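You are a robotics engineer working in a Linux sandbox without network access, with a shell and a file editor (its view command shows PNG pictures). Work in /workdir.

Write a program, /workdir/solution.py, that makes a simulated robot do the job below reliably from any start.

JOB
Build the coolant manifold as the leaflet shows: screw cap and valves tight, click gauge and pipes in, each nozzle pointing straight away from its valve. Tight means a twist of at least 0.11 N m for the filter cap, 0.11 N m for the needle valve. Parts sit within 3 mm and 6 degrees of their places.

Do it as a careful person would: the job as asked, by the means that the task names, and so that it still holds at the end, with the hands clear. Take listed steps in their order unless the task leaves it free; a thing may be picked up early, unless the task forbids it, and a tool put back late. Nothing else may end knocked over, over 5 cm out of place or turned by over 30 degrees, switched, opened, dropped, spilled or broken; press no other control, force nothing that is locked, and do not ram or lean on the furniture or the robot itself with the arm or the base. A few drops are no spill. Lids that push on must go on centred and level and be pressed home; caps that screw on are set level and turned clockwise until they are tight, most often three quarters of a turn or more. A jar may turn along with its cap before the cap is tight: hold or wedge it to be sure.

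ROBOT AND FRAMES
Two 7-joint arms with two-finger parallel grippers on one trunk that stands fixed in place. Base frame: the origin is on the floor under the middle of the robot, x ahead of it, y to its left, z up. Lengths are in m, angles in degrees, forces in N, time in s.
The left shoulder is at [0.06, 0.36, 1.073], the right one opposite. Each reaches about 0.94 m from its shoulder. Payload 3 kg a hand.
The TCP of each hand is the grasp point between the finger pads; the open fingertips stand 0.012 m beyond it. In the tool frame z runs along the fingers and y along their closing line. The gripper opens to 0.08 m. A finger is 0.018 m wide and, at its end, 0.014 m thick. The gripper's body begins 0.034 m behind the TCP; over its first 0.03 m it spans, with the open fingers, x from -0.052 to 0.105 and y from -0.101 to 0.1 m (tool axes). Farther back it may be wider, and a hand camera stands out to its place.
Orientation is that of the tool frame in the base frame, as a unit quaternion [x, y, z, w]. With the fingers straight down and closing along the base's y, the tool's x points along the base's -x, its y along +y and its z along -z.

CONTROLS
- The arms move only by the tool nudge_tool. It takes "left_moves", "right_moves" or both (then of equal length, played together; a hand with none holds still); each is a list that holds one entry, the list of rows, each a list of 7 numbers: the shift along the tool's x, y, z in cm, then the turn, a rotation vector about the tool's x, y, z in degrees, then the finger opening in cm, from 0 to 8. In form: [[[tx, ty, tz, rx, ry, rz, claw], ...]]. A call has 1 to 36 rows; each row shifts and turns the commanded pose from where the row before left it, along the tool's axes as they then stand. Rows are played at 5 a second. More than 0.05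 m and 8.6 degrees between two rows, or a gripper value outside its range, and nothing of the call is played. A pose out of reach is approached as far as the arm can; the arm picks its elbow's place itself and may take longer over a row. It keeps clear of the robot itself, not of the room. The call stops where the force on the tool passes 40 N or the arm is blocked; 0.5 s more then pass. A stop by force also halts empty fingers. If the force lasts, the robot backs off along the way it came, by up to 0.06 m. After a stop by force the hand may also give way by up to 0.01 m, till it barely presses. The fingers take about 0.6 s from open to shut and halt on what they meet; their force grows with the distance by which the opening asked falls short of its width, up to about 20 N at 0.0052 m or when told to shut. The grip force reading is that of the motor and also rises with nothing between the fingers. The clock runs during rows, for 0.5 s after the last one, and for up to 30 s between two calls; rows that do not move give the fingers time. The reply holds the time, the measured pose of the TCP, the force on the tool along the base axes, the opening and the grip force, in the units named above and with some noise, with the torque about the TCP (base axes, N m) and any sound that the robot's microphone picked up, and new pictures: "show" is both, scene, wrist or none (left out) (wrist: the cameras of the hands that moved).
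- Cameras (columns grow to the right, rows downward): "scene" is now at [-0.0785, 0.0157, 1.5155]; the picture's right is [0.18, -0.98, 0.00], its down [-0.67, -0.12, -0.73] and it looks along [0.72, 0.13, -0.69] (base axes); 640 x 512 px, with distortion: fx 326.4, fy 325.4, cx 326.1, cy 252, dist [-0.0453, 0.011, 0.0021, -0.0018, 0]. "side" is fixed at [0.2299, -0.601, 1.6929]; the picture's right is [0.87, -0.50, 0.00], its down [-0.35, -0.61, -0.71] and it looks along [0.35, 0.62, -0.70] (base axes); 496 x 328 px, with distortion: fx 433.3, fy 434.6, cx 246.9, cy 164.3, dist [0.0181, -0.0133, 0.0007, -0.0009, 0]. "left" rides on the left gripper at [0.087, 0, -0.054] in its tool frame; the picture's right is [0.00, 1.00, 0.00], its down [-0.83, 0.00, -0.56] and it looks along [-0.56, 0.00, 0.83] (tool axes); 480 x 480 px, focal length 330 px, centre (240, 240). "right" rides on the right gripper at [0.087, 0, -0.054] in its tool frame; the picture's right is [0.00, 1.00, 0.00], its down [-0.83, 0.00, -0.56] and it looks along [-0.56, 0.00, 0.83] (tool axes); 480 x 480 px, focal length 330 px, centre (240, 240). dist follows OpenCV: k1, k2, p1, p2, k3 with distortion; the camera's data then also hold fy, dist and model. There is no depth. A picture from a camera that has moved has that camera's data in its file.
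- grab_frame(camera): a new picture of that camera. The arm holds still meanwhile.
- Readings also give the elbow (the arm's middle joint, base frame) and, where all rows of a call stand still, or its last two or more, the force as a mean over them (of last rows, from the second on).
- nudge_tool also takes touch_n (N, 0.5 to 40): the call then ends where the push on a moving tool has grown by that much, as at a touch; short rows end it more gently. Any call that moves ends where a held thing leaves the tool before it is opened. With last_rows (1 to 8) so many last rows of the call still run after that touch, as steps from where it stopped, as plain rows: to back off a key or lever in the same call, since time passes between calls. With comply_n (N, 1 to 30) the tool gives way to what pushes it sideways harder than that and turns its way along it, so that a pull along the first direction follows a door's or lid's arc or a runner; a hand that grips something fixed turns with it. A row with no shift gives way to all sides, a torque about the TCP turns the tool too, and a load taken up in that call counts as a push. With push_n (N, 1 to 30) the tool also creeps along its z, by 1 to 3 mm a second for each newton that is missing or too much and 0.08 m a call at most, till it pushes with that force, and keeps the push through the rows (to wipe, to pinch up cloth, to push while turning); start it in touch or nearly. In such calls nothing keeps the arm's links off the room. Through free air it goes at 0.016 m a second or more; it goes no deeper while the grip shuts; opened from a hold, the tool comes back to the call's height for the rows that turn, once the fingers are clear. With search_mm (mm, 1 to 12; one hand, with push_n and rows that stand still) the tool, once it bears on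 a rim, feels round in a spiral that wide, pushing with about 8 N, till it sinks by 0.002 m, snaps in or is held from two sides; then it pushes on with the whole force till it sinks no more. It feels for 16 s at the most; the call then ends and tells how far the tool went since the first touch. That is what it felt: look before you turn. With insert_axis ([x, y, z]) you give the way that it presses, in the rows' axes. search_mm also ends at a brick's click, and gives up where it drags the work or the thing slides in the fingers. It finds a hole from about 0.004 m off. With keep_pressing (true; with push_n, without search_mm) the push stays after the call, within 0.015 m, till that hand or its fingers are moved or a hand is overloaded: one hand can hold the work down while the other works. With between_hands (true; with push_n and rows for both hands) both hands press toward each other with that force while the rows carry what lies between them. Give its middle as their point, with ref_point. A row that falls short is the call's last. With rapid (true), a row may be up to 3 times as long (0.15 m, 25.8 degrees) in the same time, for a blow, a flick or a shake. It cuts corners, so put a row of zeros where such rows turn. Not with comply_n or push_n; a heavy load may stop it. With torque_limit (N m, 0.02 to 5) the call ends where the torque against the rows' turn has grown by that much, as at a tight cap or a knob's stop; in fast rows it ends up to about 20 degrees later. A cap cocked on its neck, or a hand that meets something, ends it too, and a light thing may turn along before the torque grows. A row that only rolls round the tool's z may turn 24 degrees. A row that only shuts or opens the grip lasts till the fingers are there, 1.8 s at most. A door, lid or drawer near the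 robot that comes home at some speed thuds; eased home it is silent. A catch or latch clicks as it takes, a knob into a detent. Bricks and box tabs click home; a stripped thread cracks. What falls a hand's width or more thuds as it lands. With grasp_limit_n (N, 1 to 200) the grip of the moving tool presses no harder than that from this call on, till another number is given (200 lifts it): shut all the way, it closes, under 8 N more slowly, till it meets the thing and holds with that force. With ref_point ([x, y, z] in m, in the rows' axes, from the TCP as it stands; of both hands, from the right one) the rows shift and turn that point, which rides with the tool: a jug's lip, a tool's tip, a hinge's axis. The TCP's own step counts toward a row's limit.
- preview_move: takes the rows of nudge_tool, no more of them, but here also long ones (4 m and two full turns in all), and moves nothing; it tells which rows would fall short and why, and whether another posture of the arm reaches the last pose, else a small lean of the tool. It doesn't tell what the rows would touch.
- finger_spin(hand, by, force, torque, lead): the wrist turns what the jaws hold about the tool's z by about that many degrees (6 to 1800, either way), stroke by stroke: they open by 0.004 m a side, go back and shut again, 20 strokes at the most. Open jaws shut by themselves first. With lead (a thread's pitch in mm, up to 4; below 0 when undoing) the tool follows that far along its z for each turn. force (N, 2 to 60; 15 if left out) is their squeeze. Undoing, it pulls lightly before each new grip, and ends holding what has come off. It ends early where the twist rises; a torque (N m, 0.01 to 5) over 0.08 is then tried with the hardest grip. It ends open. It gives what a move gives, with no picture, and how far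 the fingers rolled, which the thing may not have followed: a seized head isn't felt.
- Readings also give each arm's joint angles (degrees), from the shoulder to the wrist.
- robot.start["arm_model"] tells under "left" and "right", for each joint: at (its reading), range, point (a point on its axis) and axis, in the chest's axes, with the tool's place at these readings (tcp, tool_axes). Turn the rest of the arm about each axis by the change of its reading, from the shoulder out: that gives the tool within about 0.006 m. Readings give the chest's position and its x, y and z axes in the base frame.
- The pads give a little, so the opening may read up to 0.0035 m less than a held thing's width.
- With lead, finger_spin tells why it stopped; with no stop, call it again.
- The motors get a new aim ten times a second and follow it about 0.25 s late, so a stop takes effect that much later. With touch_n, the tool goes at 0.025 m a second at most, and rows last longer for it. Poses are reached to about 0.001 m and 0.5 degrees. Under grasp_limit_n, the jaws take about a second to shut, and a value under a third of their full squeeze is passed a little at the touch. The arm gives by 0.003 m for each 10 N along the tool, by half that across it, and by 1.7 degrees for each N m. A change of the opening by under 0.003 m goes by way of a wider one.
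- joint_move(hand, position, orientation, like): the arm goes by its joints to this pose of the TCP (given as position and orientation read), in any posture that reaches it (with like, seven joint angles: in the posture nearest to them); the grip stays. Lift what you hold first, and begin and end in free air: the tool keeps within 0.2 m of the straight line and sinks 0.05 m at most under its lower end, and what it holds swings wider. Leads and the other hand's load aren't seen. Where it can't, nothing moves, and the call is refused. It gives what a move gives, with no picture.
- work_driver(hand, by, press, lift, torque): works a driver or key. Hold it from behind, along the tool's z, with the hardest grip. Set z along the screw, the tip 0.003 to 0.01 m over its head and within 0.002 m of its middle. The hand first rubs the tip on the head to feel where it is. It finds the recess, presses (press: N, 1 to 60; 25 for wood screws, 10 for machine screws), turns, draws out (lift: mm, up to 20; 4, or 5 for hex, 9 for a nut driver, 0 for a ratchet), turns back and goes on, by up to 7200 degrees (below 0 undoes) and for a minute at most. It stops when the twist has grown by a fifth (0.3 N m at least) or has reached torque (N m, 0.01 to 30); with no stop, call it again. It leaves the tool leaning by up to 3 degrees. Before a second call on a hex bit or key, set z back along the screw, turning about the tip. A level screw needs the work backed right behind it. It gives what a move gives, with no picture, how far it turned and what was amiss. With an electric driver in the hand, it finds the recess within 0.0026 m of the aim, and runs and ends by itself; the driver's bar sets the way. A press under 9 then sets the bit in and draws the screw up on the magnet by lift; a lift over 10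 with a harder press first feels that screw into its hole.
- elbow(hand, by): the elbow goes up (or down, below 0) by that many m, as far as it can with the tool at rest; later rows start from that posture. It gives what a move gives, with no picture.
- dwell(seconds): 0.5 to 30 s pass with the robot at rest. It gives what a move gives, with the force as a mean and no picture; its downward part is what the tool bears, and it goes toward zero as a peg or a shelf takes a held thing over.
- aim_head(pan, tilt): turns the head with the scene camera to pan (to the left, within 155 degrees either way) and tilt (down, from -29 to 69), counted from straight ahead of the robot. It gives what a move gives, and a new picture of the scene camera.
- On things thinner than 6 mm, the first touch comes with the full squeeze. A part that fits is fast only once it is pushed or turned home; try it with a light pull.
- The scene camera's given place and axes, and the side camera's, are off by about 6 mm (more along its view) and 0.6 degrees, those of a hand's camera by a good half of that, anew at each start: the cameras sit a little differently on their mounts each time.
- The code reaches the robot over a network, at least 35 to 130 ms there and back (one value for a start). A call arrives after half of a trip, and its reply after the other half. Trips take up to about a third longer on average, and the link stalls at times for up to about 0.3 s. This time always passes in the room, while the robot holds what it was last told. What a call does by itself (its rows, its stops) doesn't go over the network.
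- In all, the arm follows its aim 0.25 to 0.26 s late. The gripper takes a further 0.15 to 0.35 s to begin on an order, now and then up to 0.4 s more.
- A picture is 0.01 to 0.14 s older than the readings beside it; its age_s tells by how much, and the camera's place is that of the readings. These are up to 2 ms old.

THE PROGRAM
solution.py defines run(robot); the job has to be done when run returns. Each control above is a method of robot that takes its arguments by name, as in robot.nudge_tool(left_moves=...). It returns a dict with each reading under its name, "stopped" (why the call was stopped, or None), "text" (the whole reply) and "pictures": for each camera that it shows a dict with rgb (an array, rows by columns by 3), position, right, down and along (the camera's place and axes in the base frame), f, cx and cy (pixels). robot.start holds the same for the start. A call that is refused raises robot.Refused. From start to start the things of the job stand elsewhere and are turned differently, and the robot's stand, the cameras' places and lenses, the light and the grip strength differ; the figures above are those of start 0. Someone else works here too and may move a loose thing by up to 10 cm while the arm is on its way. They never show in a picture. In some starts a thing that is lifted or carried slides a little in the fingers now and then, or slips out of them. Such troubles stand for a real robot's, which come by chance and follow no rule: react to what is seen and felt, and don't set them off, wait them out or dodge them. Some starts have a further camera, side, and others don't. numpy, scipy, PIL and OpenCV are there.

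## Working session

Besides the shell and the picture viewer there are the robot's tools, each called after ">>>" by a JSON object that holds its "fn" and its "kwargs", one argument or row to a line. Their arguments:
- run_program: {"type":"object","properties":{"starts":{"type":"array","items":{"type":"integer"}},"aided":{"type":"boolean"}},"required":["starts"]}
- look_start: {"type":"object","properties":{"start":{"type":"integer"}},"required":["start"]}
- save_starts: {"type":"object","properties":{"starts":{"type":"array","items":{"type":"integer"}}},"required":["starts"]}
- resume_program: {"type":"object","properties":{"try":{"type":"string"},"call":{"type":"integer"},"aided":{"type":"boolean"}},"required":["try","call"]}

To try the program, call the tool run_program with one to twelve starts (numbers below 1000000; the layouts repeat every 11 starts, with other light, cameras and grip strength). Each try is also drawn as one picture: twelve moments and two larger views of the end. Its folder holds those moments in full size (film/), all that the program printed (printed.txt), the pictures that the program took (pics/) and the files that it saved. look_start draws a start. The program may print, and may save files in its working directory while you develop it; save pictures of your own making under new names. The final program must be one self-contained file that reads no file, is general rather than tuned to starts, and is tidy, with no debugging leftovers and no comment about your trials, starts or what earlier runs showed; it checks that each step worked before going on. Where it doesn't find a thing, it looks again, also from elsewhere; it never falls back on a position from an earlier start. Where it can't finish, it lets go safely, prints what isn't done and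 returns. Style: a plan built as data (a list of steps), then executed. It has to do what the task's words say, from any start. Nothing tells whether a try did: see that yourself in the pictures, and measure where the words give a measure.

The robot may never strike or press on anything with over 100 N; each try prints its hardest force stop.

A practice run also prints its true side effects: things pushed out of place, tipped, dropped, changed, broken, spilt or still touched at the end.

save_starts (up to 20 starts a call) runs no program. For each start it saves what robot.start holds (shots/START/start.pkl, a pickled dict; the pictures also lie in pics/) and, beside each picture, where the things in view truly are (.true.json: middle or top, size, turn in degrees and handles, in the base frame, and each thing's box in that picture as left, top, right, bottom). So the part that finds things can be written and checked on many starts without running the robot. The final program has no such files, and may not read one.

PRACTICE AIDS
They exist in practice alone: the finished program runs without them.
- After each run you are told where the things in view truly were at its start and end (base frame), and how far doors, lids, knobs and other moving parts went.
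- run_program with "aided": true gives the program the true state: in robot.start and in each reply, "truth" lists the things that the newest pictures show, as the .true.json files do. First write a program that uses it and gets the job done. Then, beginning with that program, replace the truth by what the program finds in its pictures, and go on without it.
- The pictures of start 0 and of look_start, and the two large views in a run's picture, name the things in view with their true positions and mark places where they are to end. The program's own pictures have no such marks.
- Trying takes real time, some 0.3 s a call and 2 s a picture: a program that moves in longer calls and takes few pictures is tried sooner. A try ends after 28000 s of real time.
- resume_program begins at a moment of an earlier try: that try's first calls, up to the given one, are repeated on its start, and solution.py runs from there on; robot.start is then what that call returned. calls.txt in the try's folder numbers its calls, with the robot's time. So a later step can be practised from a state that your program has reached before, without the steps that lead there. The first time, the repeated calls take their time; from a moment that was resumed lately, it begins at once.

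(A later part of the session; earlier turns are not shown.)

>>> {"fn": "run_program", "kwargs": {
  "starts": [11,12,13,14,15,16,17,18,19,20,21],
  "aided": true
}}

```text
start 11: the program ran to its end; ended at 104 s after 35 calls; force stops 0; side effects: none; picture: runs/008_start11/film.png
truly, at the start (base frame, m): manifold block middle [0.812, 0.051, 0.759], turned -175.0 degrees; gauze strainer middle [0.706, 0.13, 0.764], turned -93.0 degrees; filter cap middle [0.628, -0.117, 0.756], turned -142.0 degrees; pressure gauge middle [0.867, 0.368, 0.766], turned 159.0 degrees; needle valve middle [0.606, 0.369, 0.758], turned -80.0 degrees; short nozzle pipe middle [0.834, -0.161, 0.784], turned 91.0 degrees; needle valve middle [0.744, 0.214, 0.758], turned -138.0 degrees; middle nozzle pipe middle [0.842, -0.205, 0.797], turned 116.0 degrees; needle valve middle [0.664, 0.128, 0.758], turned -8.0 degrees; tall nozzle pipe middle [0.824, -0.103, 0.809], turned 101.0 degrees; pipe holder middle [0.81, -0.161, 0.753], turned -79.0 degrees; valve holder middle [0.715, 0.41, 0.75], turned -90.0 degrees
truly, at the end (base frame, m): manifold block middle [0.812, 0.051, 0.759], turned -175.0 degrees; gauze strainer middle [0.706, 0.13, 0.764], turned -93.0 degrees; filter cap middle [0.628, -0.117, 0.756], turned -142.0 degrees; pressure gauge middle [0.867, 0.368, 0.766], turned 159.0 degrees; needle valve middle [0.606, 0.369, 0.758], turned -80.0 degrees; short nozzle pipe middle [0.834, -0.161, 0.784], turned 91.0 degrees; needle valve middle [0.744, 0.214, 0.758], turned -138.0 degrees; middle nozzle pipe middle [0.842, -0.205, 0.797], turned 116.0 degrees; needle valve middle [0.664, 0.128, 0.758], turned -8.0 degrees; tall nozzle pipe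 middle [0.824, -0.103, 0.809], turned 101.0 degrees
left grip 0.0001 24.8
right grip 0.0001 25.4
table [ 0.49  -0.239  0.74 ] 36.0
skip right -0.42
table [0.334 0.124 0.74 ] 0.0
left views 3
right views 3

start 12: the program ran to its end; ended at 96 s after 35 calls; force stops 0; side effects: none; picture: runs/008_start12/film.png
truly, at the start (base frame, m): manifold block middle [0.714, 0.155, 0.759], turned 162.0 degrees; gauze strainer middle [0.703, -0.018, 0.764], turned 169.0 degrees; filter cap middle [0.666, -0.261, 0.756], turned 76.0 degrees; pressure gauge middle [0.677, 0.57, 0.766], turned 41.0 degrees; needle valve middle [0.592, 0.494, 0.758], turned -171.0 degrees; short nozzle pipe middle [0.895, -0.091, 0.784], turned 60.0 degrees; needle valve middle [0.622, 0.323, 0.758], turned -34.0 degrees; middle nozzle pipe middle [0.88, -0.133, 0.797], turned 85.0 degrees; needle valve middle [0.737, 0.554, 0.758], turned -68.0 degrees; tall nozzle pipe middle [0.917, -0.036, 0.809], turned 70.0 degrees; valve holder middle [0.715, 0.41, 0.75], turned -90.0 degrees
truly, at the end (base frame, m): manifold block middle [0.714, 0.155, 0.759], turned 162.0 degrees; gauze strainer middle [0.703, -0.018, 0.764], turned 169.0 degrees; filter cap middle [0.666, -0.261, 0.756], turned 76.0 degrees; pressure gauge middle [0.677, 0.57, 0.766], turned 41.0 degrees; needle valve middle [0.592, 0.494, 0.758], turned -171.0 degrees; short nozzle pipe middle [0.895, -0.091, 0.784], turned 60.0 degrees; needle valve middle [0.622, 0.323, 0.758], turned -34.0 degrees; middle nozzle pipe middle [0.88, -0.133, 0.797], turned 85.0 degrees; needle valve middle [0.737, 0.554, 0.758], turned -68.0 degrees; tall nozzle pipe middle [0.917, -0.036, 0.809], turned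 70.0 degrees
left grip 0.0003 33.2
right grip 0.0002 32.3
table [0.52  0.136 0.74 ] 0.0
skip right 0.0
table [0.532 0.124 0.74 ] 0.0
left views 3
right views 3

start 13: the program ran to its end; ended at 101 s after 35 calls; force stops 0; side effects: none; picture: runs/008_start13/film.png
truly, at the start (base frame, m): manifold block middle [0.832, 0.109, 0.759], turned 176.0 degrees; gauze strainer middle [0.623, 0.033, 0.764], turned -80.0 degrees; filter cap middle [0.653, -0.202, 0.756], turned -8.0 degrees; pressure gauge middle [0.69, 0.196, 0.766], turned -127.0 degrees; needle valve middle [0.624, 0.511, 0.758], turned 42.0 degrees; short nozzle pipe middle [0.844, -0.048, 0.784], turned 116.0 degrees; needle valve middle [0.743, 0.271, 0.758], turned 70.0 degrees; middle nozzle pipe middle [0.871, -0.084, 0.797], turned 142.0 degrees; needle valve middle [0.653, 0.455, 0.758], turned 44.0 degrees; tall nozzle pipe middle [0.81, 0.0, 0.809], turned 126.0 degrees; valve holder middle [0.715, 0.41, 0.75], turned -90.0 degrees; pipe holder middle [0.823, -0.059, 0.753], turned -54.0 degrees
truly, at the end (base frame, m): manifold block middle [0.832, 0.109, 0.759], turned 176.0 degrees; gauze strainer middle [0.623, 0.033, 0.764], turned -80.0 degrees; filter cap middle [0.653, -0.202, 0.756], turned -8.0 degrees; pressure gauge middle [0.69, 0.196, 0.766], turned -127.0 degrees; needle valve middle [0.624, 0.511, 0.758], turned 42.0 degrees; short nozzle pipe middle [0.844, -0.048, 0.784], turned 116.0 degrees; needle valve middle [0.743, 0.271, 0.758], turned 70.0 degrees; middle nozzle pipe middle [0.871, -0.084, 0.797], turned 142.0 degrees; needle valve middle [0.653, 0.455, 0.758], turned 44.0 degrees; tall nozzle pipe middle [0.81, 0.0, 0.809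], turned 126.0 degrees
left grip 0.0001 17.6
right grip 0.0001 16.8
table [0.425 0.345 0.74 ] -23.000000000000004
skip right 0.0
table [0.53  0.205 0.74 ] -1.0
left views 3
right views 3

start 14: the program ran to its end; ended at 98 s after 35 calls; force stops 0; side effects: none; picture: runs/008_start14/film.png
truly, at the start (base frame, m): manifold block middle [0.8, 0.18, 0.759], turned 31.0 degrees; gauze strainer middle [0.608, -0.288, 0.764], turned 23.0 degrees; filter cap middle [0.677, -0.051, 0.756], turned -157.0 degrees; pressure gauge middle [0.741, 0.487, 0.754], turned 16.0 degrees; needle valve middle [0.618, 0.167, 0.758], turned 151.0 degrees; short nozzle pipe middle [0.824, -0.149, 0.784], turned 60.0 degrees; needle valve middle [0.721, 0.015, 0.758], turned -173.0 degrees; middle nozzle pipe middle [0.809, -0.191, 0.797], turned 85.0 degrees; needle valve middle [0.838, 0.423, 0.758], turned -77.0 degrees; tall nozzle pipe middle [0.845, -0.094, 0.809], turned 70.0 degrees; valve holder middle [0.669, 0.435, 0.75], turned -105.0 degrees
truly, at the end (base frame, m): manifold block middle [0.8, 0.18, 0.759], turned 31.0 degrees; gauze strainer middle [0.608, -0.288, 0.764], turned 23.0 degrees; filter cap middle [0.677, -0.051, 0.756], turned -157.0 degrees; pressure gauge middle [0.741, 0.487, 0.754], turned 16.0 degrees; needle valve middle [0.618, 0.167, 0.758], turned 151.0 degrees; short nozzle pipe middle [0.824, -0.149, 0.784], turned 60.0 degrees; needle valve middle [0.721, 0.015, 0.758], turned -173.0 degrees; middle nozzle pipe middle [0.809, -0.191, 0.797], turned 85.0 degrees; needle valve middle [0.838, 0.423, 0.758], turned -77.0 degrees; tall nozzle pipe middle [0.845, -0.094, 0.809], turned 70.0 degrees
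left grip 0.0 20.9
right grip 0.0002 21.4
table [0.4   0.345 0.74 ] -21.0
skip right 0.0
table [0.53  0.205 0.74 ] -1.0
left views 3
right views 3

start 15: the program ran to its end; ended at 99 s after 35 calls; force stops 0; side effects: none; picture: runs/008_start15/film.png
truly, at the start (base frame, m): manifold block middle [0.728, 0.068, 0.759], turned 4.0 degrees; gauze strainer middle [0.648, -0.119, 0.764], turned 104.0 degrees; filter cap middle [0.607, -0.24, 0.756], turned -135.0 degrees; pressure gauge middle [0.606, 0.436, 0.766], turned 54.0 degrees; needle valve middle [0.848, 0.313, 0.758], turned -81.0 degrees; short nozzle pipe middle [0.834, -0.178, 0.784], turned 56.0 degrees; needle valve middle [0.773, 0.142, 0.758], turned 139.0 degrees; middle nozzle pipe middle [0.816, -0.219, 0.797], turned 81.0 degrees; needle valve middle [0.789, 0.276, 0.758], turned 162.0 degrees; tall nozzle pipe middle [0.859, -0.124, 0.809], turned 66.0 degrees; valve holder middle [0.715, 0.41, 0.75], turned -90.0 degrees
truly, at the end (base frame, m): manifold block middle [0.728, 0.068, 0.759], turned 4.0 degrees; gauze strainer middle [0.648, -0.119, 0.764], turned 104.0 degrees; filter cap middle [0.607, -0.24, 0.756], turned -135.0 degrees; pressure gauge middle [0.606, 0.436, 0.766], turned 54.0 degrees; needle valve middle [0.848, 0.313, 0.758], turned -81.0 degrees; short nozzle pipe middle [0.834, -0.178, 0.784], turned 56.0 degrees; needle valve middle [0.773, 0.142, 0.758], turned 139.0 degrees; middle nozzle pipe middle [0.816, -0.219, 0.797], turned 81.0 degrees; needle valve middle [0.789, 0.276, 0.758], turned 162.0 degrees; tall nozzle pipe middle [0.859, -0.124, 0.809], turned 66.0 degrees
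left grip 0.0 28.3
right grip 0.0 28.4
table [0.526 0.136 0.74 ] 0.0
skip right 0.0
table [0.538 0.112 0.74 ] 0.0
left views 3
right views 3

start 16: the program ran to its end; ended at 95 s after 33 calls; force stops 0; side effects: none; picture: runs/008_start16/film.png
truly, at the start (base frame, m): manifold block middle [0.568, -0.491, 0.759], turned -138.0 degrees; gauze strainer middle [0.653, -0.541, 0.764], turned -110.0 degrees; filter cap middle [0.364, -0.544, 0.756], turned -75.0 degrees; pressure gauge middle [0.901, -0.134, 0.766], turned -32.0 degrees; needle valve middle [0.53, -0.295, 0.758], turned -35.0 degrees; short nozzle pipe middle [0.438, -0.7, 0.784], turned 48.0 degrees; needle valve middle [0.602, -0.262, 0.758], turned -37.0 degrees; middle nozzle pipe middle [0.414, -0.738, 0.797], turned 73.0 degrees; needle valve middle [0.559, -0.375, 0.758], turned -153.0 degrees; tall nozzle pipe middle [0.47, -0.65, 0.809], turned 58.0 degrees; pipe holder middle [0.42, -0.684, 0.753], turned -122.0 degrees; valve holder middle [0.76, -0.251, 0.75], turned -135.0 degrees
truly, at the end (base frame, m): manifold block middle [0.568, -0.491, 0.759], turned -138.0 degrees; gauze strainer middle [0.653, -0.541, 0.764], turned -110.0 degrees; filter cap middle [0.364, -0.544, 0.756], turned -75.0 degrees; pressure gauge middle [0.901, -0.134, 0.766], turned -32.0 degrees; needle valve middle [0.53, -0.295, 0.758], turned -35.0 degrees; short nozzle pipe middle [0.438, -0.7, 0.784], turned 48.0 degrees; needle valve middle [0.602, -0.262, 0.758], turned -37.0 degrees; middle nozzle pipe middle [0.414, -0.738, 0.797], turned 73.0 degrees; needle valve middle [0.559, -0.375, 0.758], turned -153.0 degrees; tall nozzle pipe middle [0.47, -0.65, 0.809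], turned 58.0 degrees; pipe holder middle [0.42, -0.684, 0.753], turned -122.0 degrees
left grip 0.0 32.2
right grip 0.0 20.9
table [ 0.325 -0.073  0.74 ] -53.99999999999999
skip right -0.42
skip right -0.2
table [ 0.426 -0.31   0.74 ] -45.00000000000001
left views 3
right views 3

start 17: the program ran to its end; ended at 101 s after 35 calls; force stops 0; side effects: none; picture: runs/008_start17/film.png
truly, at the start (base frame, m): manifold block middle [0.819, 0.23, 0.759], turned -3.0 degrees; gauze strainer middle [0.8, 0.11, 0.764], turned -111.0 degrees; filter cap middle [0.676, -0.212, 0.756], turned -61.0 degrees; pressure gauge middle [0.8, 0.636, 0.766], turned 129.0 degrees; needle valve middle [0.595, 0.381, 0.758], turned -175.0 degrees; short nozzle pipe middle [0.897, -0.022, 0.784], turned 93.0 degrees; needle valve middle [0.626, 0.076, 0.758], turned 5.0 degrees; middle nozzle pipe middle [0.908, -0.065, 0.797], turned 118.0 degrees; needle valve middle [0.647, 0.348, 0.758], turned -8.0 degrees; tall nozzle pipe middle [0.885, 0.036, 0.809], turned 103.0 degrees; valve holder middle [0.715, 0.46, 0.75], turned -90.0 degrees; pipe holder middle [0.874, -0.023, 0.753], turned -77.0 degrees
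truly, at the end (base frame, m): manifold block middle [0.819, 0.23, 0.759], turned -3.0 degrees; gauze strainer middle [0.8, 0.11, 0.764], turned -111.0 degrees; filter cap middle [0.676, -0.212, 0.756], turned -61.0 degrees; pressure gauge middle [0.8, 0.636, 0.766], turned 129.0 degrees; needle valve middle [0.595, 0.381, 0.758], turned -175.0 degrees; short nozzle pipe middle [0.897, -0.022, 0.784], turned 93.0 degrees; needle valve middle [0.626, 0.076, 0.758], turned 5.0 degrees; middle nozzle pipe middle [0.908, -0.065, 0.797], turned 118.0 degrees; needle valve middle [0.647, 0.348, 0.758], turned -8.0 degrees; tall nozzle pipe middle [0.885, 0.036, 0.809], turned 103.0 degrees
left grip 0.0002 30.6
right grip 0.0 29.7
table [0.52  0.142 0.74 ] 0.0
skip right 0.0
table [0.532 0.172 0.74 ] 0.0
left views 3
right views 3

start 18: the program ran to its end; ended at 99 s after 35 calls; force stops 0; side effects: none; picture: runs/008_start18/film.png
truly, at the start (base frame, m): manifold block middle [0.893, 0.128, 0.759], turned 103.0 degrees; gauze strainer middle [0.641, 0.205, 0.764], turned -109.0 degrees; filter cap middle [0.721, 0.075, 0.756], turned -150.0 degrees; pressure gauge middle [0.757, 0.554, 0.766], turned 15.0 degrees; needle valve middle [0.654, 0.36, 0.758], turned -93.0 degrees; short nozzle pipe middle [0.798, -0.194, 0.784], turned 43.0 degrees; needle valve middle [0.741, 0.252, 0.758], turned 143.0 degrees; middle nozzle pipe middle [0.772, -0.23, 0.797], turned 68.0 degrees; needle valve middle [0.622, 0.003, 0.758], turned -89.0 degrees; tall nozzle pipe middle [0.835, -0.147, 0.809], turned 53.0 degrees; valve holder middle [0.765, 0.41, 0.75], turned -90.0 degrees
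truly, at the end (base frame, m): manifold block middle [0.893, 0.128, 0.759], turned 103.0 degrees; gauze strainer middle [0.641, 0.205, 0.764], turned -109.0 degrees; filter cap middle [0.721, 0.075, 0.756], turned -150.0 degrees; pressure gauge middle [0.757, 0.554, 0.766], turned 15.0 degrees; needle valve middle [0.654, 0.36, 0.758], turned -93.0 degrees; short nozzle pipe middle [0.798, -0.194, 0.784], turned 43.0 degrees; needle valve middle [0.741, 0.252, 0.758], turned 143.0 degrees; middle nozzle pipe middle [0.772, -0.23, 0.797], turned 68.0 degrees; needle valve middle [0.622, 0.003, 0.758], turned -89.0 degrees; tall nozzle pipe middle [0.835, -0.147, 0.809], turned 53.0 degrees
left grip 0.0002 22.9
right grip 0.0001 22.7
table [0.574 0.136 0.74 ] 0.0
skip right 0.0
table [0.586 0.118 0.74 ] 0.0
left views 3
right views 3

start 19: the program ran to its end; ended at 101 s after 35 calls; force stops 0; side effects: none; picture: runs/008_start19/film.png
truly, at the start (base frame, m): manifold block middle [0.735, 0.112, 0.759], turned -99.0 degrees; gauze strainer middle [0.58, 0.16, 0.764], turned -31.0 degrees; filter cap middle [0.631, -0.125, 0.756], turned 101.0 degrees; pressure gauge middle [0.813, 0.533, 0.766], turned -103.0 degrees; needle valve middle [0.609, 0.224, 0.758], turned -111.0 degrees; short nozzle pipe middle [0.783, -0.192, 0.784], turned 41.0 degrees; needle valve middle [0.83, 0.175, 0.758], turned 66.0 degrees; middle nozzle pipe middle [0.755, -0.227, 0.797], turned 67.0 degrees; needle valve middle [0.627, 0.491, 0.758], turned -131.0 degrees; tall nozzle pipe middle [0.82, -0.146, 0.809], turned 52.0 degrees; valve holder middle [0.715, 0.41, 0.75], turned -90.0 degrees; pipe holder middle [0.767, -0.174, 0.753], turned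 -128.0 degrees
truly, at the end (base frame, m): manifold block middle [0.735, 0.112, 0.759], turned -99.0 degrees; gauze strainer middle [0.58, 0.16, 0.764], turned -31.0 degrees; filter cap middle [0.631, -0.125, 0.756], turned 101.0 degrees; pressure gauge middle [0.813, 0.533, 0.766], turned -103.0 degrees; needle valve middle [0.609, 0.224, 0.758], turned -111.0 degrees; short nozzle pipe middle [0.783, -0.192, 0.784], turned 41.0 degrees; needle valve middle [0.83, 0.175, 0.758], turned 66.0 degrees; middle nozzle pipe middle [0.755, -0.227, 0.797], turned 67.0 degrees; needle valve middle [0.627, 0.491, 0.758], turned -131.0 degrees; tall nozzle pipe middle [0.82, -0.146, 0.809], turned 52.0 degrees
left grip 0.0001 29.5
right grip 0.0 32.3
table [0.406 0.367 0.74 ] -19.999999999999996
skip right 0.0
table [0.532 0.13  0.74 ] 0.0
left views 3
right views 3

start 20: the program ran to its end; ended at 96 s after 35 calls; force stops 0; side effects: none; picture: runs/008_start20/film.png
truly, at the start (base frame, m): manifold block middle [0.717, 0.013, 0.759], turned 178.0 degrees; gauze strainer middle [0.679, -0.078, 0.764], turned -94.0 degrees; filter cap middle [0.82, 0.153, 0.756], turned -38.0 degrees; pressure gauge middle [0.644, 0.23, 0.766], turned 140.0 degrees; needle valve middle [0.849, 0.494, 0.758], turned 127.0 degrees; short nozzle pipe middle [0.793, -0.151, 0.784], turned 57.0 degrees; needle valve middle [0.579, 0.173, 0.758], turned 75.0 degrees; middle nozzle pipe middle [0.775, -0.192, 0.797], turned 82.0 degrees; needle valve middle [0.665, 0.131, 0.758], turned 7.0 degrees; tall nozzle pipe middle [0.817, -0.097, 0.809], turned 67.0 degrees; valve holder middle [0.715, 0.41, 0.75], turned -90.0 degrees
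truly, at the end (base frame, m): manifold block middle [0.717, 0.013, 0.759], turned 178.0 degrees; gauze strainer middle [0.679, -0.078, 0.764], turned -94.0 degrees; filter cap middle [0.82, 0.153, 0.756], turned -38.0 degrees; pressure gauge middle [0.644, 0.23, 0.766], turned 140.0 degrees; needle valve middle [0.849, 0.494, 0.758], turned 127.0 degrees; short nozzle pipe middle [0.793, -0.151, 0.784], turned 57.0 degrees; needle valve middle [0.579, 0.173, 0.758], turned 75.0 degrees; middle nozzle pipe middle [0.775, -0.192, 0.797], turned 82.0 degrees; needle valve middle [0.665, 0.131, 0.758], turned 7.0 degrees; tall nozzle pipe middle [0.817, -0.097, 0.809], turned 67.0 degrees
left grip 0.0 31.6
right grip 0.0 33.2
table [0.516 0.121 0.74 ] -1.0
skip right 0.0
table [0.538 0.118 0.74 ] 0.0
left views 3
right views 3

start 21: the program ran to its end; ended at 101 s after 35 calls; force stops 0; side effects: none; picture: runs/008_start21/film.png
truly, at the start (base frame, m): manifold block middle [0.81, 0.129, 0.759], turned 89.0 degrees; gauze strainer middle [0.697, 0.1, 0.764], turned 64.0 degrees; filter cap middle [0.746, -0.274, 0.756], turned -28.0 degrees; pressure gauge middle [0.646, 0.173, 0.766], turned 17.0 degrees; needle valve middle [0.591, 0.402, 0.758], turned -16.0 degrees; short nozzle pipe middle [0.781, -0.143, 0.784], turned 87.0 degrees; needle valve middle [0.788, 0.563, 0.749], turned -37.0 degrees; middle nozzle pipe middle [0.787, -0.187, 0.797], turned 112.0 degrees; needle valve middle [0.679, 0.306, 0.749], turned 128.0 degrees; tall nozzle pipe middle [0.775, -0.084, 0.809], turned 97.0 degrees; valve holder middle [0.742, 0.431, 0.75], turned -120.0 degrees
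truly, at the end (base frame, m): manifold block middle [0.81, 0.129, 0.759], turned 89.0 degrees; gauze strainer middle [0.697, 0.1, 0.764], turned 64.0 degrees; filter cap middle [0.746, -0.274, 0.756], turned -28.0 degrees; pressure gauge middle [0.646, 0.173, 0.766], turned 17.0 degrees; needle valve middle [0.591, 0.402, 0.758], turned -16.0 degrees; short nozzle pipe middle [0.781, -0.143, 0.784], turned 87.0 degrees; needle valve middle [0.788, 0.563, 0.749], turned -37.0 degrees; middle nozzle pipe middle [0.787, -0.187, 0.797], turned 112.0 degrees; needle valve middle [0.679, 0.306, 0.749], turned 128.0 degrees; tall nozzle pipe middle [0.775, -0.084, 0.809], turned 97.0 degrees
left grip 0.0 29.4
right grip 0.0 18.4
table [0.424 0.317 0.74 ] -25.0
skip right 0.0
table [0.529 0.175 0.74 ] -1.0
left views 3
right views 3
```

```bash
cd /workdir; ls; wc -l src/*.py; cat build.sh; ls runs
```

```text
__pycache__
ba.py
build.sh
geo.py
lib.py
mont.py
pics
pp.sh
runs
shots
sol.py
solution.py
src
start0
   94 src/00_head.py
  156 src/10_arm.py
   76 src/20_view.py
  326 total
cat src/*.py > sol.py
002_start0
003_start1
004_start1
005_start1
006_start1
007_start1
008_start11
008_start12
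008_start13
008_start14
008_start15
008_start16
008_start17
008_start18
008_start19
008_start20
008_start21
```

```bash
cd /workdir; cat src/00_head.py src/10_arm.py src/20_view.py; cat solution.py
```

```text
"""Builds the coolant manifold of the leaflet with two arms and their hand cameras.

Lengths are in metres and angles in degrees. A pose is a 4 x 4 matrix in the base frame.
"""
import math

import cv2
import numpy as np
from scipy import ndimage
from scipy.optimize import least_squares
from scipy.spatial.transform import Rotation

MM = 0.001
UP = np.array([0.0, 0.0, 1.0])
TABLE_Z = 0.74
TABLE_SIZE = (0.70, 1.20)


class Setback(Exception):
    """A step did not work; the robot can look again and try once more."""


# ---------------------------------------------------------------- geometry

def unit(v):
    v = np.asarray(v, float)
    return v / np.maximum(np.linalg.norm(v, axis=-1, keepdims=True), 1e-12)


def wrap(angle):
    return (angle + 180.0) % 360.0 - 180.0


def heading(v):
    v = np.asarray(v)
    return np.degrees(np.arctan2(v[..., 1], v[..., 0]))


def toward(angle):
    a = np.radians(angle)
    return np.stack([np.cos(a), np.sin(a), np.zeros_like(a)], -1)


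def turn(axis, angle):
    """Rotation matrices about an axis, for one angle or many."""
    vector = np.radians(angle)[..., None] * np.asarray(axis, float)
    return Rotation.from_rotvec(vector.reshape(-1, 3)).as_matrix().reshape(vector.shape[:-1] + (3, 3))


def pose(place=(0, 0, 0), axes=np.eye(3)):
    place, axes = np.asarray(place, float), np.asarray(axes, float)
    out = np.zeros(np.broadcast_shapes(place.shape[:-1], axes.shape[:-2]) + (4, 4))
    out[..., :3, :3], out[..., :3, 3], out[..., 3, 3] = axes, place, 1
    return out


def inverse(frame):
    axes = np.swapaxes(frame[..., :3, :3], -1, -2)
    return pose(-(axes @ frame[..., :3, 3:])[..., 0], axes)


def carry(frame, points):
    """Points given in a frame (or in each of many), as seen from outside."""
    points = np.asarray(points, float)
    if points.ndim == 1:
        return frame[..., :3, :3] @ points + frame[..., :3, 3]
    return points @ np.swapaxes(frame[..., :3, :3], -1, -2) + frame[..., None, :3, 3]


def shifted(frame, shift):
    return pose(frame[..., :3, 3] + shift, frame[..., :3, :3])


def angle_between(a, b):
    return np.degrees(np.arccos(np.clip(np.sum(unit(a) * unit(b), -1), -1, 1)))


def swing(a, b):
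    """The shortest rotation that takes direction a to direction b."""
    return turn(unit(np.cross(a, b)), angle_between(a, b))


def hand_axes(yaw, lean=0.0, lean_to=None):
    """Fingers down with the camera facing yaw, then leaning toward lean_to (or yaw)."""
    side = toward(np.asarray(yaw if lean_to is None else lean_to, float) - 90.0)
    return turn(side, np.asarray(lean, float)) @ turn(UP, np.asarray(yaw, float)) @ np.diag([-1.0, 1.0, -1.0])


def split_axes(axes):
    """The inverse of hand_axes: the lean as a rotation vector, and the yaw."""
    lean = swing(-UP, axes[:3, 2])
    return Rotation.from_matrix(lean).as_rotvec(), float(heading(-(lean.T @ axes[:3, 0])))


# ---------------------------------------------------------------- the arms

CAMERA_MOUNT = pose([0.087, 0, -0.054], np.array([[0, -0.8264, -0.5631], [1, 0, 0], [0, -0.5631, 0.8264]]))
OPEN = 80 * MM


class Kinematics:
    """Tells which poses an arm reaches with its elbow up, and how easily."""

    def __init__(self, start, side):
        model = start["arm_model"][side]
        chest = pose(start["chest position"], np.array(start["chest axes"]).T)
        self.rest = np.array(model["at"], float)
        self.limits = np.array(model["range"], float)
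        self.points = carry(chest, model["point"])
        self.axes = unit(model["axis"]) @ chest[:3, :3].T
        u, _, v = np.linalg.svd(np.array(model["tool_axes"]).T)
        self.tool = chest @ pose(model["tcp"], u @ v)
        self.shoulder = self.points[0]
        self.roll_sign = np.sign(self.axes[6, 2])

    def bearing(self, place):
        return heading(place - self.shoulder)

    def forward(self, joints):
        frame = pose(np.zeros((len(joints), 3)))
        points, axes = [], []
        for point, axis, change in zip(self.points, self.axes, (joints - self.rest).T):
            points.append(carry(frame, point))
            axes.append(frame[:, :3, :3] @ axis)
            spin = turn(axis, change)
            frame = frame @ pose(point - spin @ point, spin)
        return frame @ self.tool, np.stack(points, 1), np.stack(axes, 1)

    def roll(self, yaw, place):
        """The yaw with the whole turns that the wrist's range asks for."""
        middle = self.bearing(place) + self.roll_sign * self.limits[6].mean()
        return middle + wrap(yaw - middle)

    def solve(self, goals):
        """Joint angles for each goal, and whether they reach it."""
        place = goals[:, :3, 3]
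        bearing = self.bearing(place)
        level = swing(goals[:, :3, 2], -UP) @ goals[:, :3, :3]
        joints = np.tile([0.0, 30.0, 0.0, 100.0, 0.0, 50.0, 0.0], (len(goals), 1))
        joints[:, 0] = bearing * np.sign(self.axes[0, 2])
        joints[:, 6] = self.roll_sign * (self.roll(heading(-level[:, :, 0]), place) - bearing)
        ease = np.array([1.0, 1.0, 0.3, 1.0, 1.0, 1.0, 1.0])
        for _ in range(25):
            joints = np.clip(joints, self.limits[:, 0] + 4, self.limits[:, 1] - 4)
            tool, points, axes = self.forward(joints)
            twist = Rotation.from_matrix(goals[:, :3, :3] @ np.swapaxes(tool[:, :3, :3], 1, 2)).as_rotvec()
            miss = np.concatenate([place - tool[:, :3, 3], 0.3 * twist], 1)
            jac = np.concatenate([np.cross(axes, tool[:, None, :3, 3] - points), 0.3 * axes], 2)
            weighted = jac * ease[:, None]
            step = weighted @ np.linalg.solve(np.swapaxes(jac, 1, 2) @ weighted + 2e-4 * np.eye(6), miss[..., None])
            step = np.degrees(step[..., 0])
            joints = joints + step / np.maximum(1, np.abs(step).max(1, keepdims=True) / 20)
        return joints, np.linalg.norm(miss, axis=1) < 1 * MM, points

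    def strain(self, goals):
        """0 for a comfortable pose, about 1 near a limit, infinite out of reach."""
        goals = np.asarray(goals).reshape(-1, 4, 4)
        strain = np.full(len(goals), np.inf)
        off_wrist = goals[:, :3, 3] - 0.207 * goals[:, :3, 2] - self.shoulder
        near = np.flatnonzero(np.linalg.norm(off_wrist, axis=1) < 0.81)
        if len(near):
            joints, reached, points = self.solve(goals[near])
            room = np.minimum(joints - self.limits[:, 0], self.limits[:, 1] - joints)
            stretch = np.linalg.norm(points[:, 4] - self.shoulder, axis=1)
            cost = (np.clip(1 - room / 30, 0, 1) ** 2).sum(1) + np.clip((stretch - 0.66) / 0.05, 0, None) ** 2
            cost += (joints[:, 2] / 90) ** 2 + (joints[:, 4] / 90) ** 2
            strain[near] = np.where(reached & (stretch < 0.711) & (room.min(1) > 6), cost, np.inf)
        return strain


class Arm:
    """Moves one hand and keeps track of its readings."""

    def __init__(self, robot, side):
        self.robot, self.side = robot, side
        self.model = Kinematics(robot.start, side)
        self.mount = CAMERA_MOUNT.copy()
        self.opening = OPEN
        self.heard = ""
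        self.note(robot.start)

    def note(self, reply):
        side = self.side
        self.reply = reply
        self.tool = pose(reply[side + "_position"], Rotation.from_quat(reply[side + "_orientation"]).as_matrix())
        self.width = reply[side + "_width"]
        self.force = np.array(reply.get(side + "_mean force", reply[side + "_force"]))
        self.heard += " " + str(reply.get("heard", ""))
        return reply

    def play(self, rows, **options):
        """Plays rows; returns why they were stopped, or None."""
        for first in range(0, len(rows), 36):
            reply = self.note(self.robot.nudge_tool(**{self.side + "_moves": [rows[first:first + 36]]}, **options))
            if reply["stopped"]:
                return reply["stopped"]
            if self.side + " hand out of reach" in reply["text"]:
                return "out of reach"
        return None

    def still(self, count):
        return [[0.0] * 6 + [float(self.opening * 100)] for _ in range(count)]

    def between(self, start, goal, step, twist=8.0):
        """Poses on the straight way to the goal, rolling the way round that the wrist allows."""
        (lean0, yaw0), (lean1, yaw1) = split_axes(start), split_axes(goal)
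        roll = self.model.roll(yaw1, goal[:3, 3]) - self.model.roll(yaw0, start[:3, 3])
        if abs(wrap(roll)) < 12:
            roll = wrap(roll)
        span = math.hypot(np.degrees(np.linalg.norm(lean1 - lean0)), roll)
        count = max(1, math.ceil(np.linalg.norm(goal[:3, 3] - start[:3, 3]) / step), math.ceil(span * 1.15 / twist))
        share = np.arange(1, count + 1)[:, None] / count
        axes = Rotation.from_rotvec(lean0 + share * (lean1 - lean0)).as_matrix() @ hand_axes(yaw0 + share[:, 0] * roll)
        return pose(start[:3, 3] + share * (goal[:3, 3] - start[:3, 3]), axes)

    def rows(self, way, step, twist=8.0):
        rows, last = [], self.tool
        for goal in way:
            for point in self.between(last, goal, step, twist):
                change = inverse(last) @ point
                spin = np.degrees(Rotation.from_matrix(change[:3, :3]).as_rotvec())
                rows.append([float(v) for v in (*change[:3, 3] * 100, *spin, self.opening * 100)])
                last = point
        return rows

    def move(self, *way, step=0.035, twist=8.0, **options):
        """Goes through the poses in turn and comes to rest."""
        stopped = self.play(self.rows(way, step, twist) + self.still(2), **options)
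        if stopped:
            raise Setback("the %s arm stopped: %s" % (self.side, stopped))

    def settle(self, goal, within=0.6 * MM, tries=6):
        """Corrects the pose until it reads right."""
        for _ in range(tries):
            miss = goal[:3, 3] - self.tool[:3, 3]
            twist = np.degrees(Rotation.from_matrix(goal[:3, :3].T @ self.tool[:3, :3]).magnitude())
            if np.linalg.norm(miss * [1, 1, 0.6]) < within and twist < 0.8:
                return
            self.move(goal, step=0.01)

    def grip(self, opening):
        self.opening = min(opening, OPEN)
        self.play(self.still(2))
        return self.width

    def look(self):
        picture = self.robot.grab_frame(camera=self.side)["pictures"][self.side]
        return View(picture, self)


# ---------------------------------------------------------------- pictures

class View:
    """One picture with its camera. A hand camera's place follows the arm's calibration."""

    def __init__(self, picture, arm=None):
        self.rgb = np.asarray(picture["rgb"]).astype(np.float32)
        u, _, v = np.linalg.svd(np.array([picture["right"], picture["down"], picture["along"]], float).T)
        self.given = pose(picture["position"], u @ v)
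        self.focal = np.array([picture["f"], picture.get("fy", picture["f"])], float)
        self.middle = np.array([picture["cx"], picture["cy"]], float)
        self.distortion = picture.get("dist")
        self.arm = arm
        self.tool = self.given @ inverse(CAMERA_MOUNT)
        self.width = arm.width if arm else None
        self.cache = {}

    @property
    def camera(self):
        return self.tool @ self.arm.mount if self.arm else self.given

    def project(self, points, camera=None):
        camera = self.camera if camera is None else camera
        seen = (np.asarray(points) - camera[:3, 3]) @ camera[:3, :3]
        flat = seen[..., :2] / np.maximum(seen[..., 2:], 1e-3)
        if self.distortion is not None:
            k1, k2, p1, p2, _ = self.distortion
            x, y = np.clip(flat[..., 0], -2, 2), np.clip(flat[..., 1], -2, 2)
            r2 = x * x + y * y
            gain = 1 + k1 * r2 + k2 * r2 * r2
            flat = np.stack([x * gain + 2 * p1 * x * y + p2 * (r2 + 2 * x * x),
                             y * gain + p1 * (r2 + 2 * y * y) + 2 * p2 * x * y], -1)
        return flat * self.focal + self.middle

    def on_plane(self, pixels, height):
        """Where the rays through a hand camera's pixels meet a level plane."""
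        flat = (np.asarray(pixels, float) - self.middle) / self.focal
        rays = np.concatenate([flat, np.ones_like(flat[..., :1])], -1) @ self.camera[:3, :3].T
        return self.camera[:3, 3] + rays * (height - self.camera[2, 3]) / np.minimum(rays[..., 2:], -1e-3)


def sample(image, pixels, outside=0.0):
    """The image's values at any array of pixel positions, interpolated."""
    flat = np.clip(pixels.reshape(-1, 2), -9, 9999).astype(np.float32)
    columns = 4096
    grid = np.zeros((-(-len(flat) // columns) * columns, 2), np.float32)
    grid[:len(flat)] = flat
    values = cv2.remap(image, grid.reshape(-1, columns, 2), None, cv2.INTER_LINEAR,
                       borderMode=cv2.BORDER_CONSTANT, borderValue=(outside,) * 4)
    return values.reshape((-1,) + image.shape[2:])[:len(flat)].reshape(pixels.shape[:-1] + image.shape[2:])


def find_table(views):
    """The table's frame: on the middle of its front edge, x pointing away over the dark top."""
    cell = 0.006
    deep, wide = (round(size / cell) for size in TABLE_SIZE)
    xs, ys = np.arange(0.25, 1.65, cell), np.arange(-1.1, 1.1, cell)
    grid = np.stack(np.meshgrid(xs, ys, [TABLE_Z], indexing="ij"), -1)[:, :, 0]
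    greys = [np.log(view.rgb.mean(2) + 10) for view in views]
    best = (-np.inf, None)
    for yaw in np.arange(-75, 75.1, 1.0):
        axes = turn(UP, yaw)
        rise_x = rise_y = 0
        for view, grey in zip(views, greys):
            top = sample(grey, view.project(grid @ axes.T), np.nan)
            rise_x = rise_x + np.nan_to_num(np.clip(np.roll(top, -2, 0) - np.roll(top, 2, 0), -0.3, 0.3))
            rise_y = rise_y + np.nan_to_num(np.clip(np.roll(top, -2, 1) - np.roll(top, 2, 1), -0.3, 0.3))
        long_edge, short_edge = np.cumsum(rise_x, 1), np.cumsum(rise_y, 0)
        long_edge, short_edge = long_edge[:, wide:] - long_edge[:, :-wide], short_edge[deep:] - short_edge[:-deep]
        score = long_edge[deep:] - long_edge[:-deep] + short_edge[:, wide:] - short_edge[:, :-wide]
        row, column = np.unravel_index(score.argmax(), score.shape)
        if score.max() > best[0]:
            best = (score.max(), pose(axes @ [xs[row], ys[column] + TABLE_SIZE[1] / 2, TABLE_Z], axes))
    return best[1]


import sys,os,json,pickle
sys.path.insert(0,'/workdir')
from sol import *
def run(robot):
    arms={s:Arm(robot,s) for s in('left','right')}; L,R=arms['left'],arms['right']
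    pan=robot.start['head pan, tilt'][0]
    V=[]
    for a,sg in((L,1),(R,-1)):
        b=pan*0.6+sg*45
        p=a.model.shoulder+toward(b)*0.40; p[2]=1.12
        a.move(shifted(a.tool,[0,0,1.12-a.tool[2,3]]),pose(p,hand_axes(b-sg*65,10)))
        print(a.side,'grip',a.grip(0),a.reply[a.side+'_grip_force']); a.grip(OPEN); V.append(a.look())
    r=robot.aim_head(pan=pan,tilt=40); V.append(View(r['pictures']['scene']))
    T=find_table(V); print('table',T[:3,3].round(3),heading(T[:3,0]))
    yaw=float(heading(T[:3,0])); V=[]
    for a,ys in((L,(.42,.2,0.0)),(R,(-.42,-.2,0.0))):
        home=a.tool
        for y in ys:
            g=pose(carry(T,[0.13,y,0.30]),hand_axes(yaw,-8))
            if not np.isfinite(a.model.strain(g)[0]): print('skip',a.side,y); continue
            a.move(g); V.append(a.look())
        a.move(home)
    T=find_table(V); print('table',T[:3,3].round(3),heading(T[:3,0]))
    truth=a.reply['truth']; json.dump(truth,open('truth.json','w'))
    B=[t for t in robot.start['truth'] if 'block' in t['name']][0]; c=np.array(B['centre']); c[2]=.77
    for a in (L,R):
        home=a.tool; br=float(a.model.bearing(c)); n=0
        for dy in (-60,0,60):
            for lean,d in((0,.22),(15,.22),(25,.25),(25,.32)):
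                ax=hand_axes(br+dy,lean,br); cam=pose(axes=ax)@CAMERA_MOUNT
                g=pose(c-cam[:3,2]*d-cam[:3,3],ax)
                if a.model.strain(g)[0]<1.5 and g[2,3]>0.87:
                    a.move(shifted(a.tool,[0,0,max(0,.95-a.tool[2,3])]),shifted(g,[0,0,max(0,.95-g[2,3])]),g); a.look(); n+=1; break
        print(a.side,'views',n)
        a.move(shifted(a.tool,[0,0,.05]),home)
```

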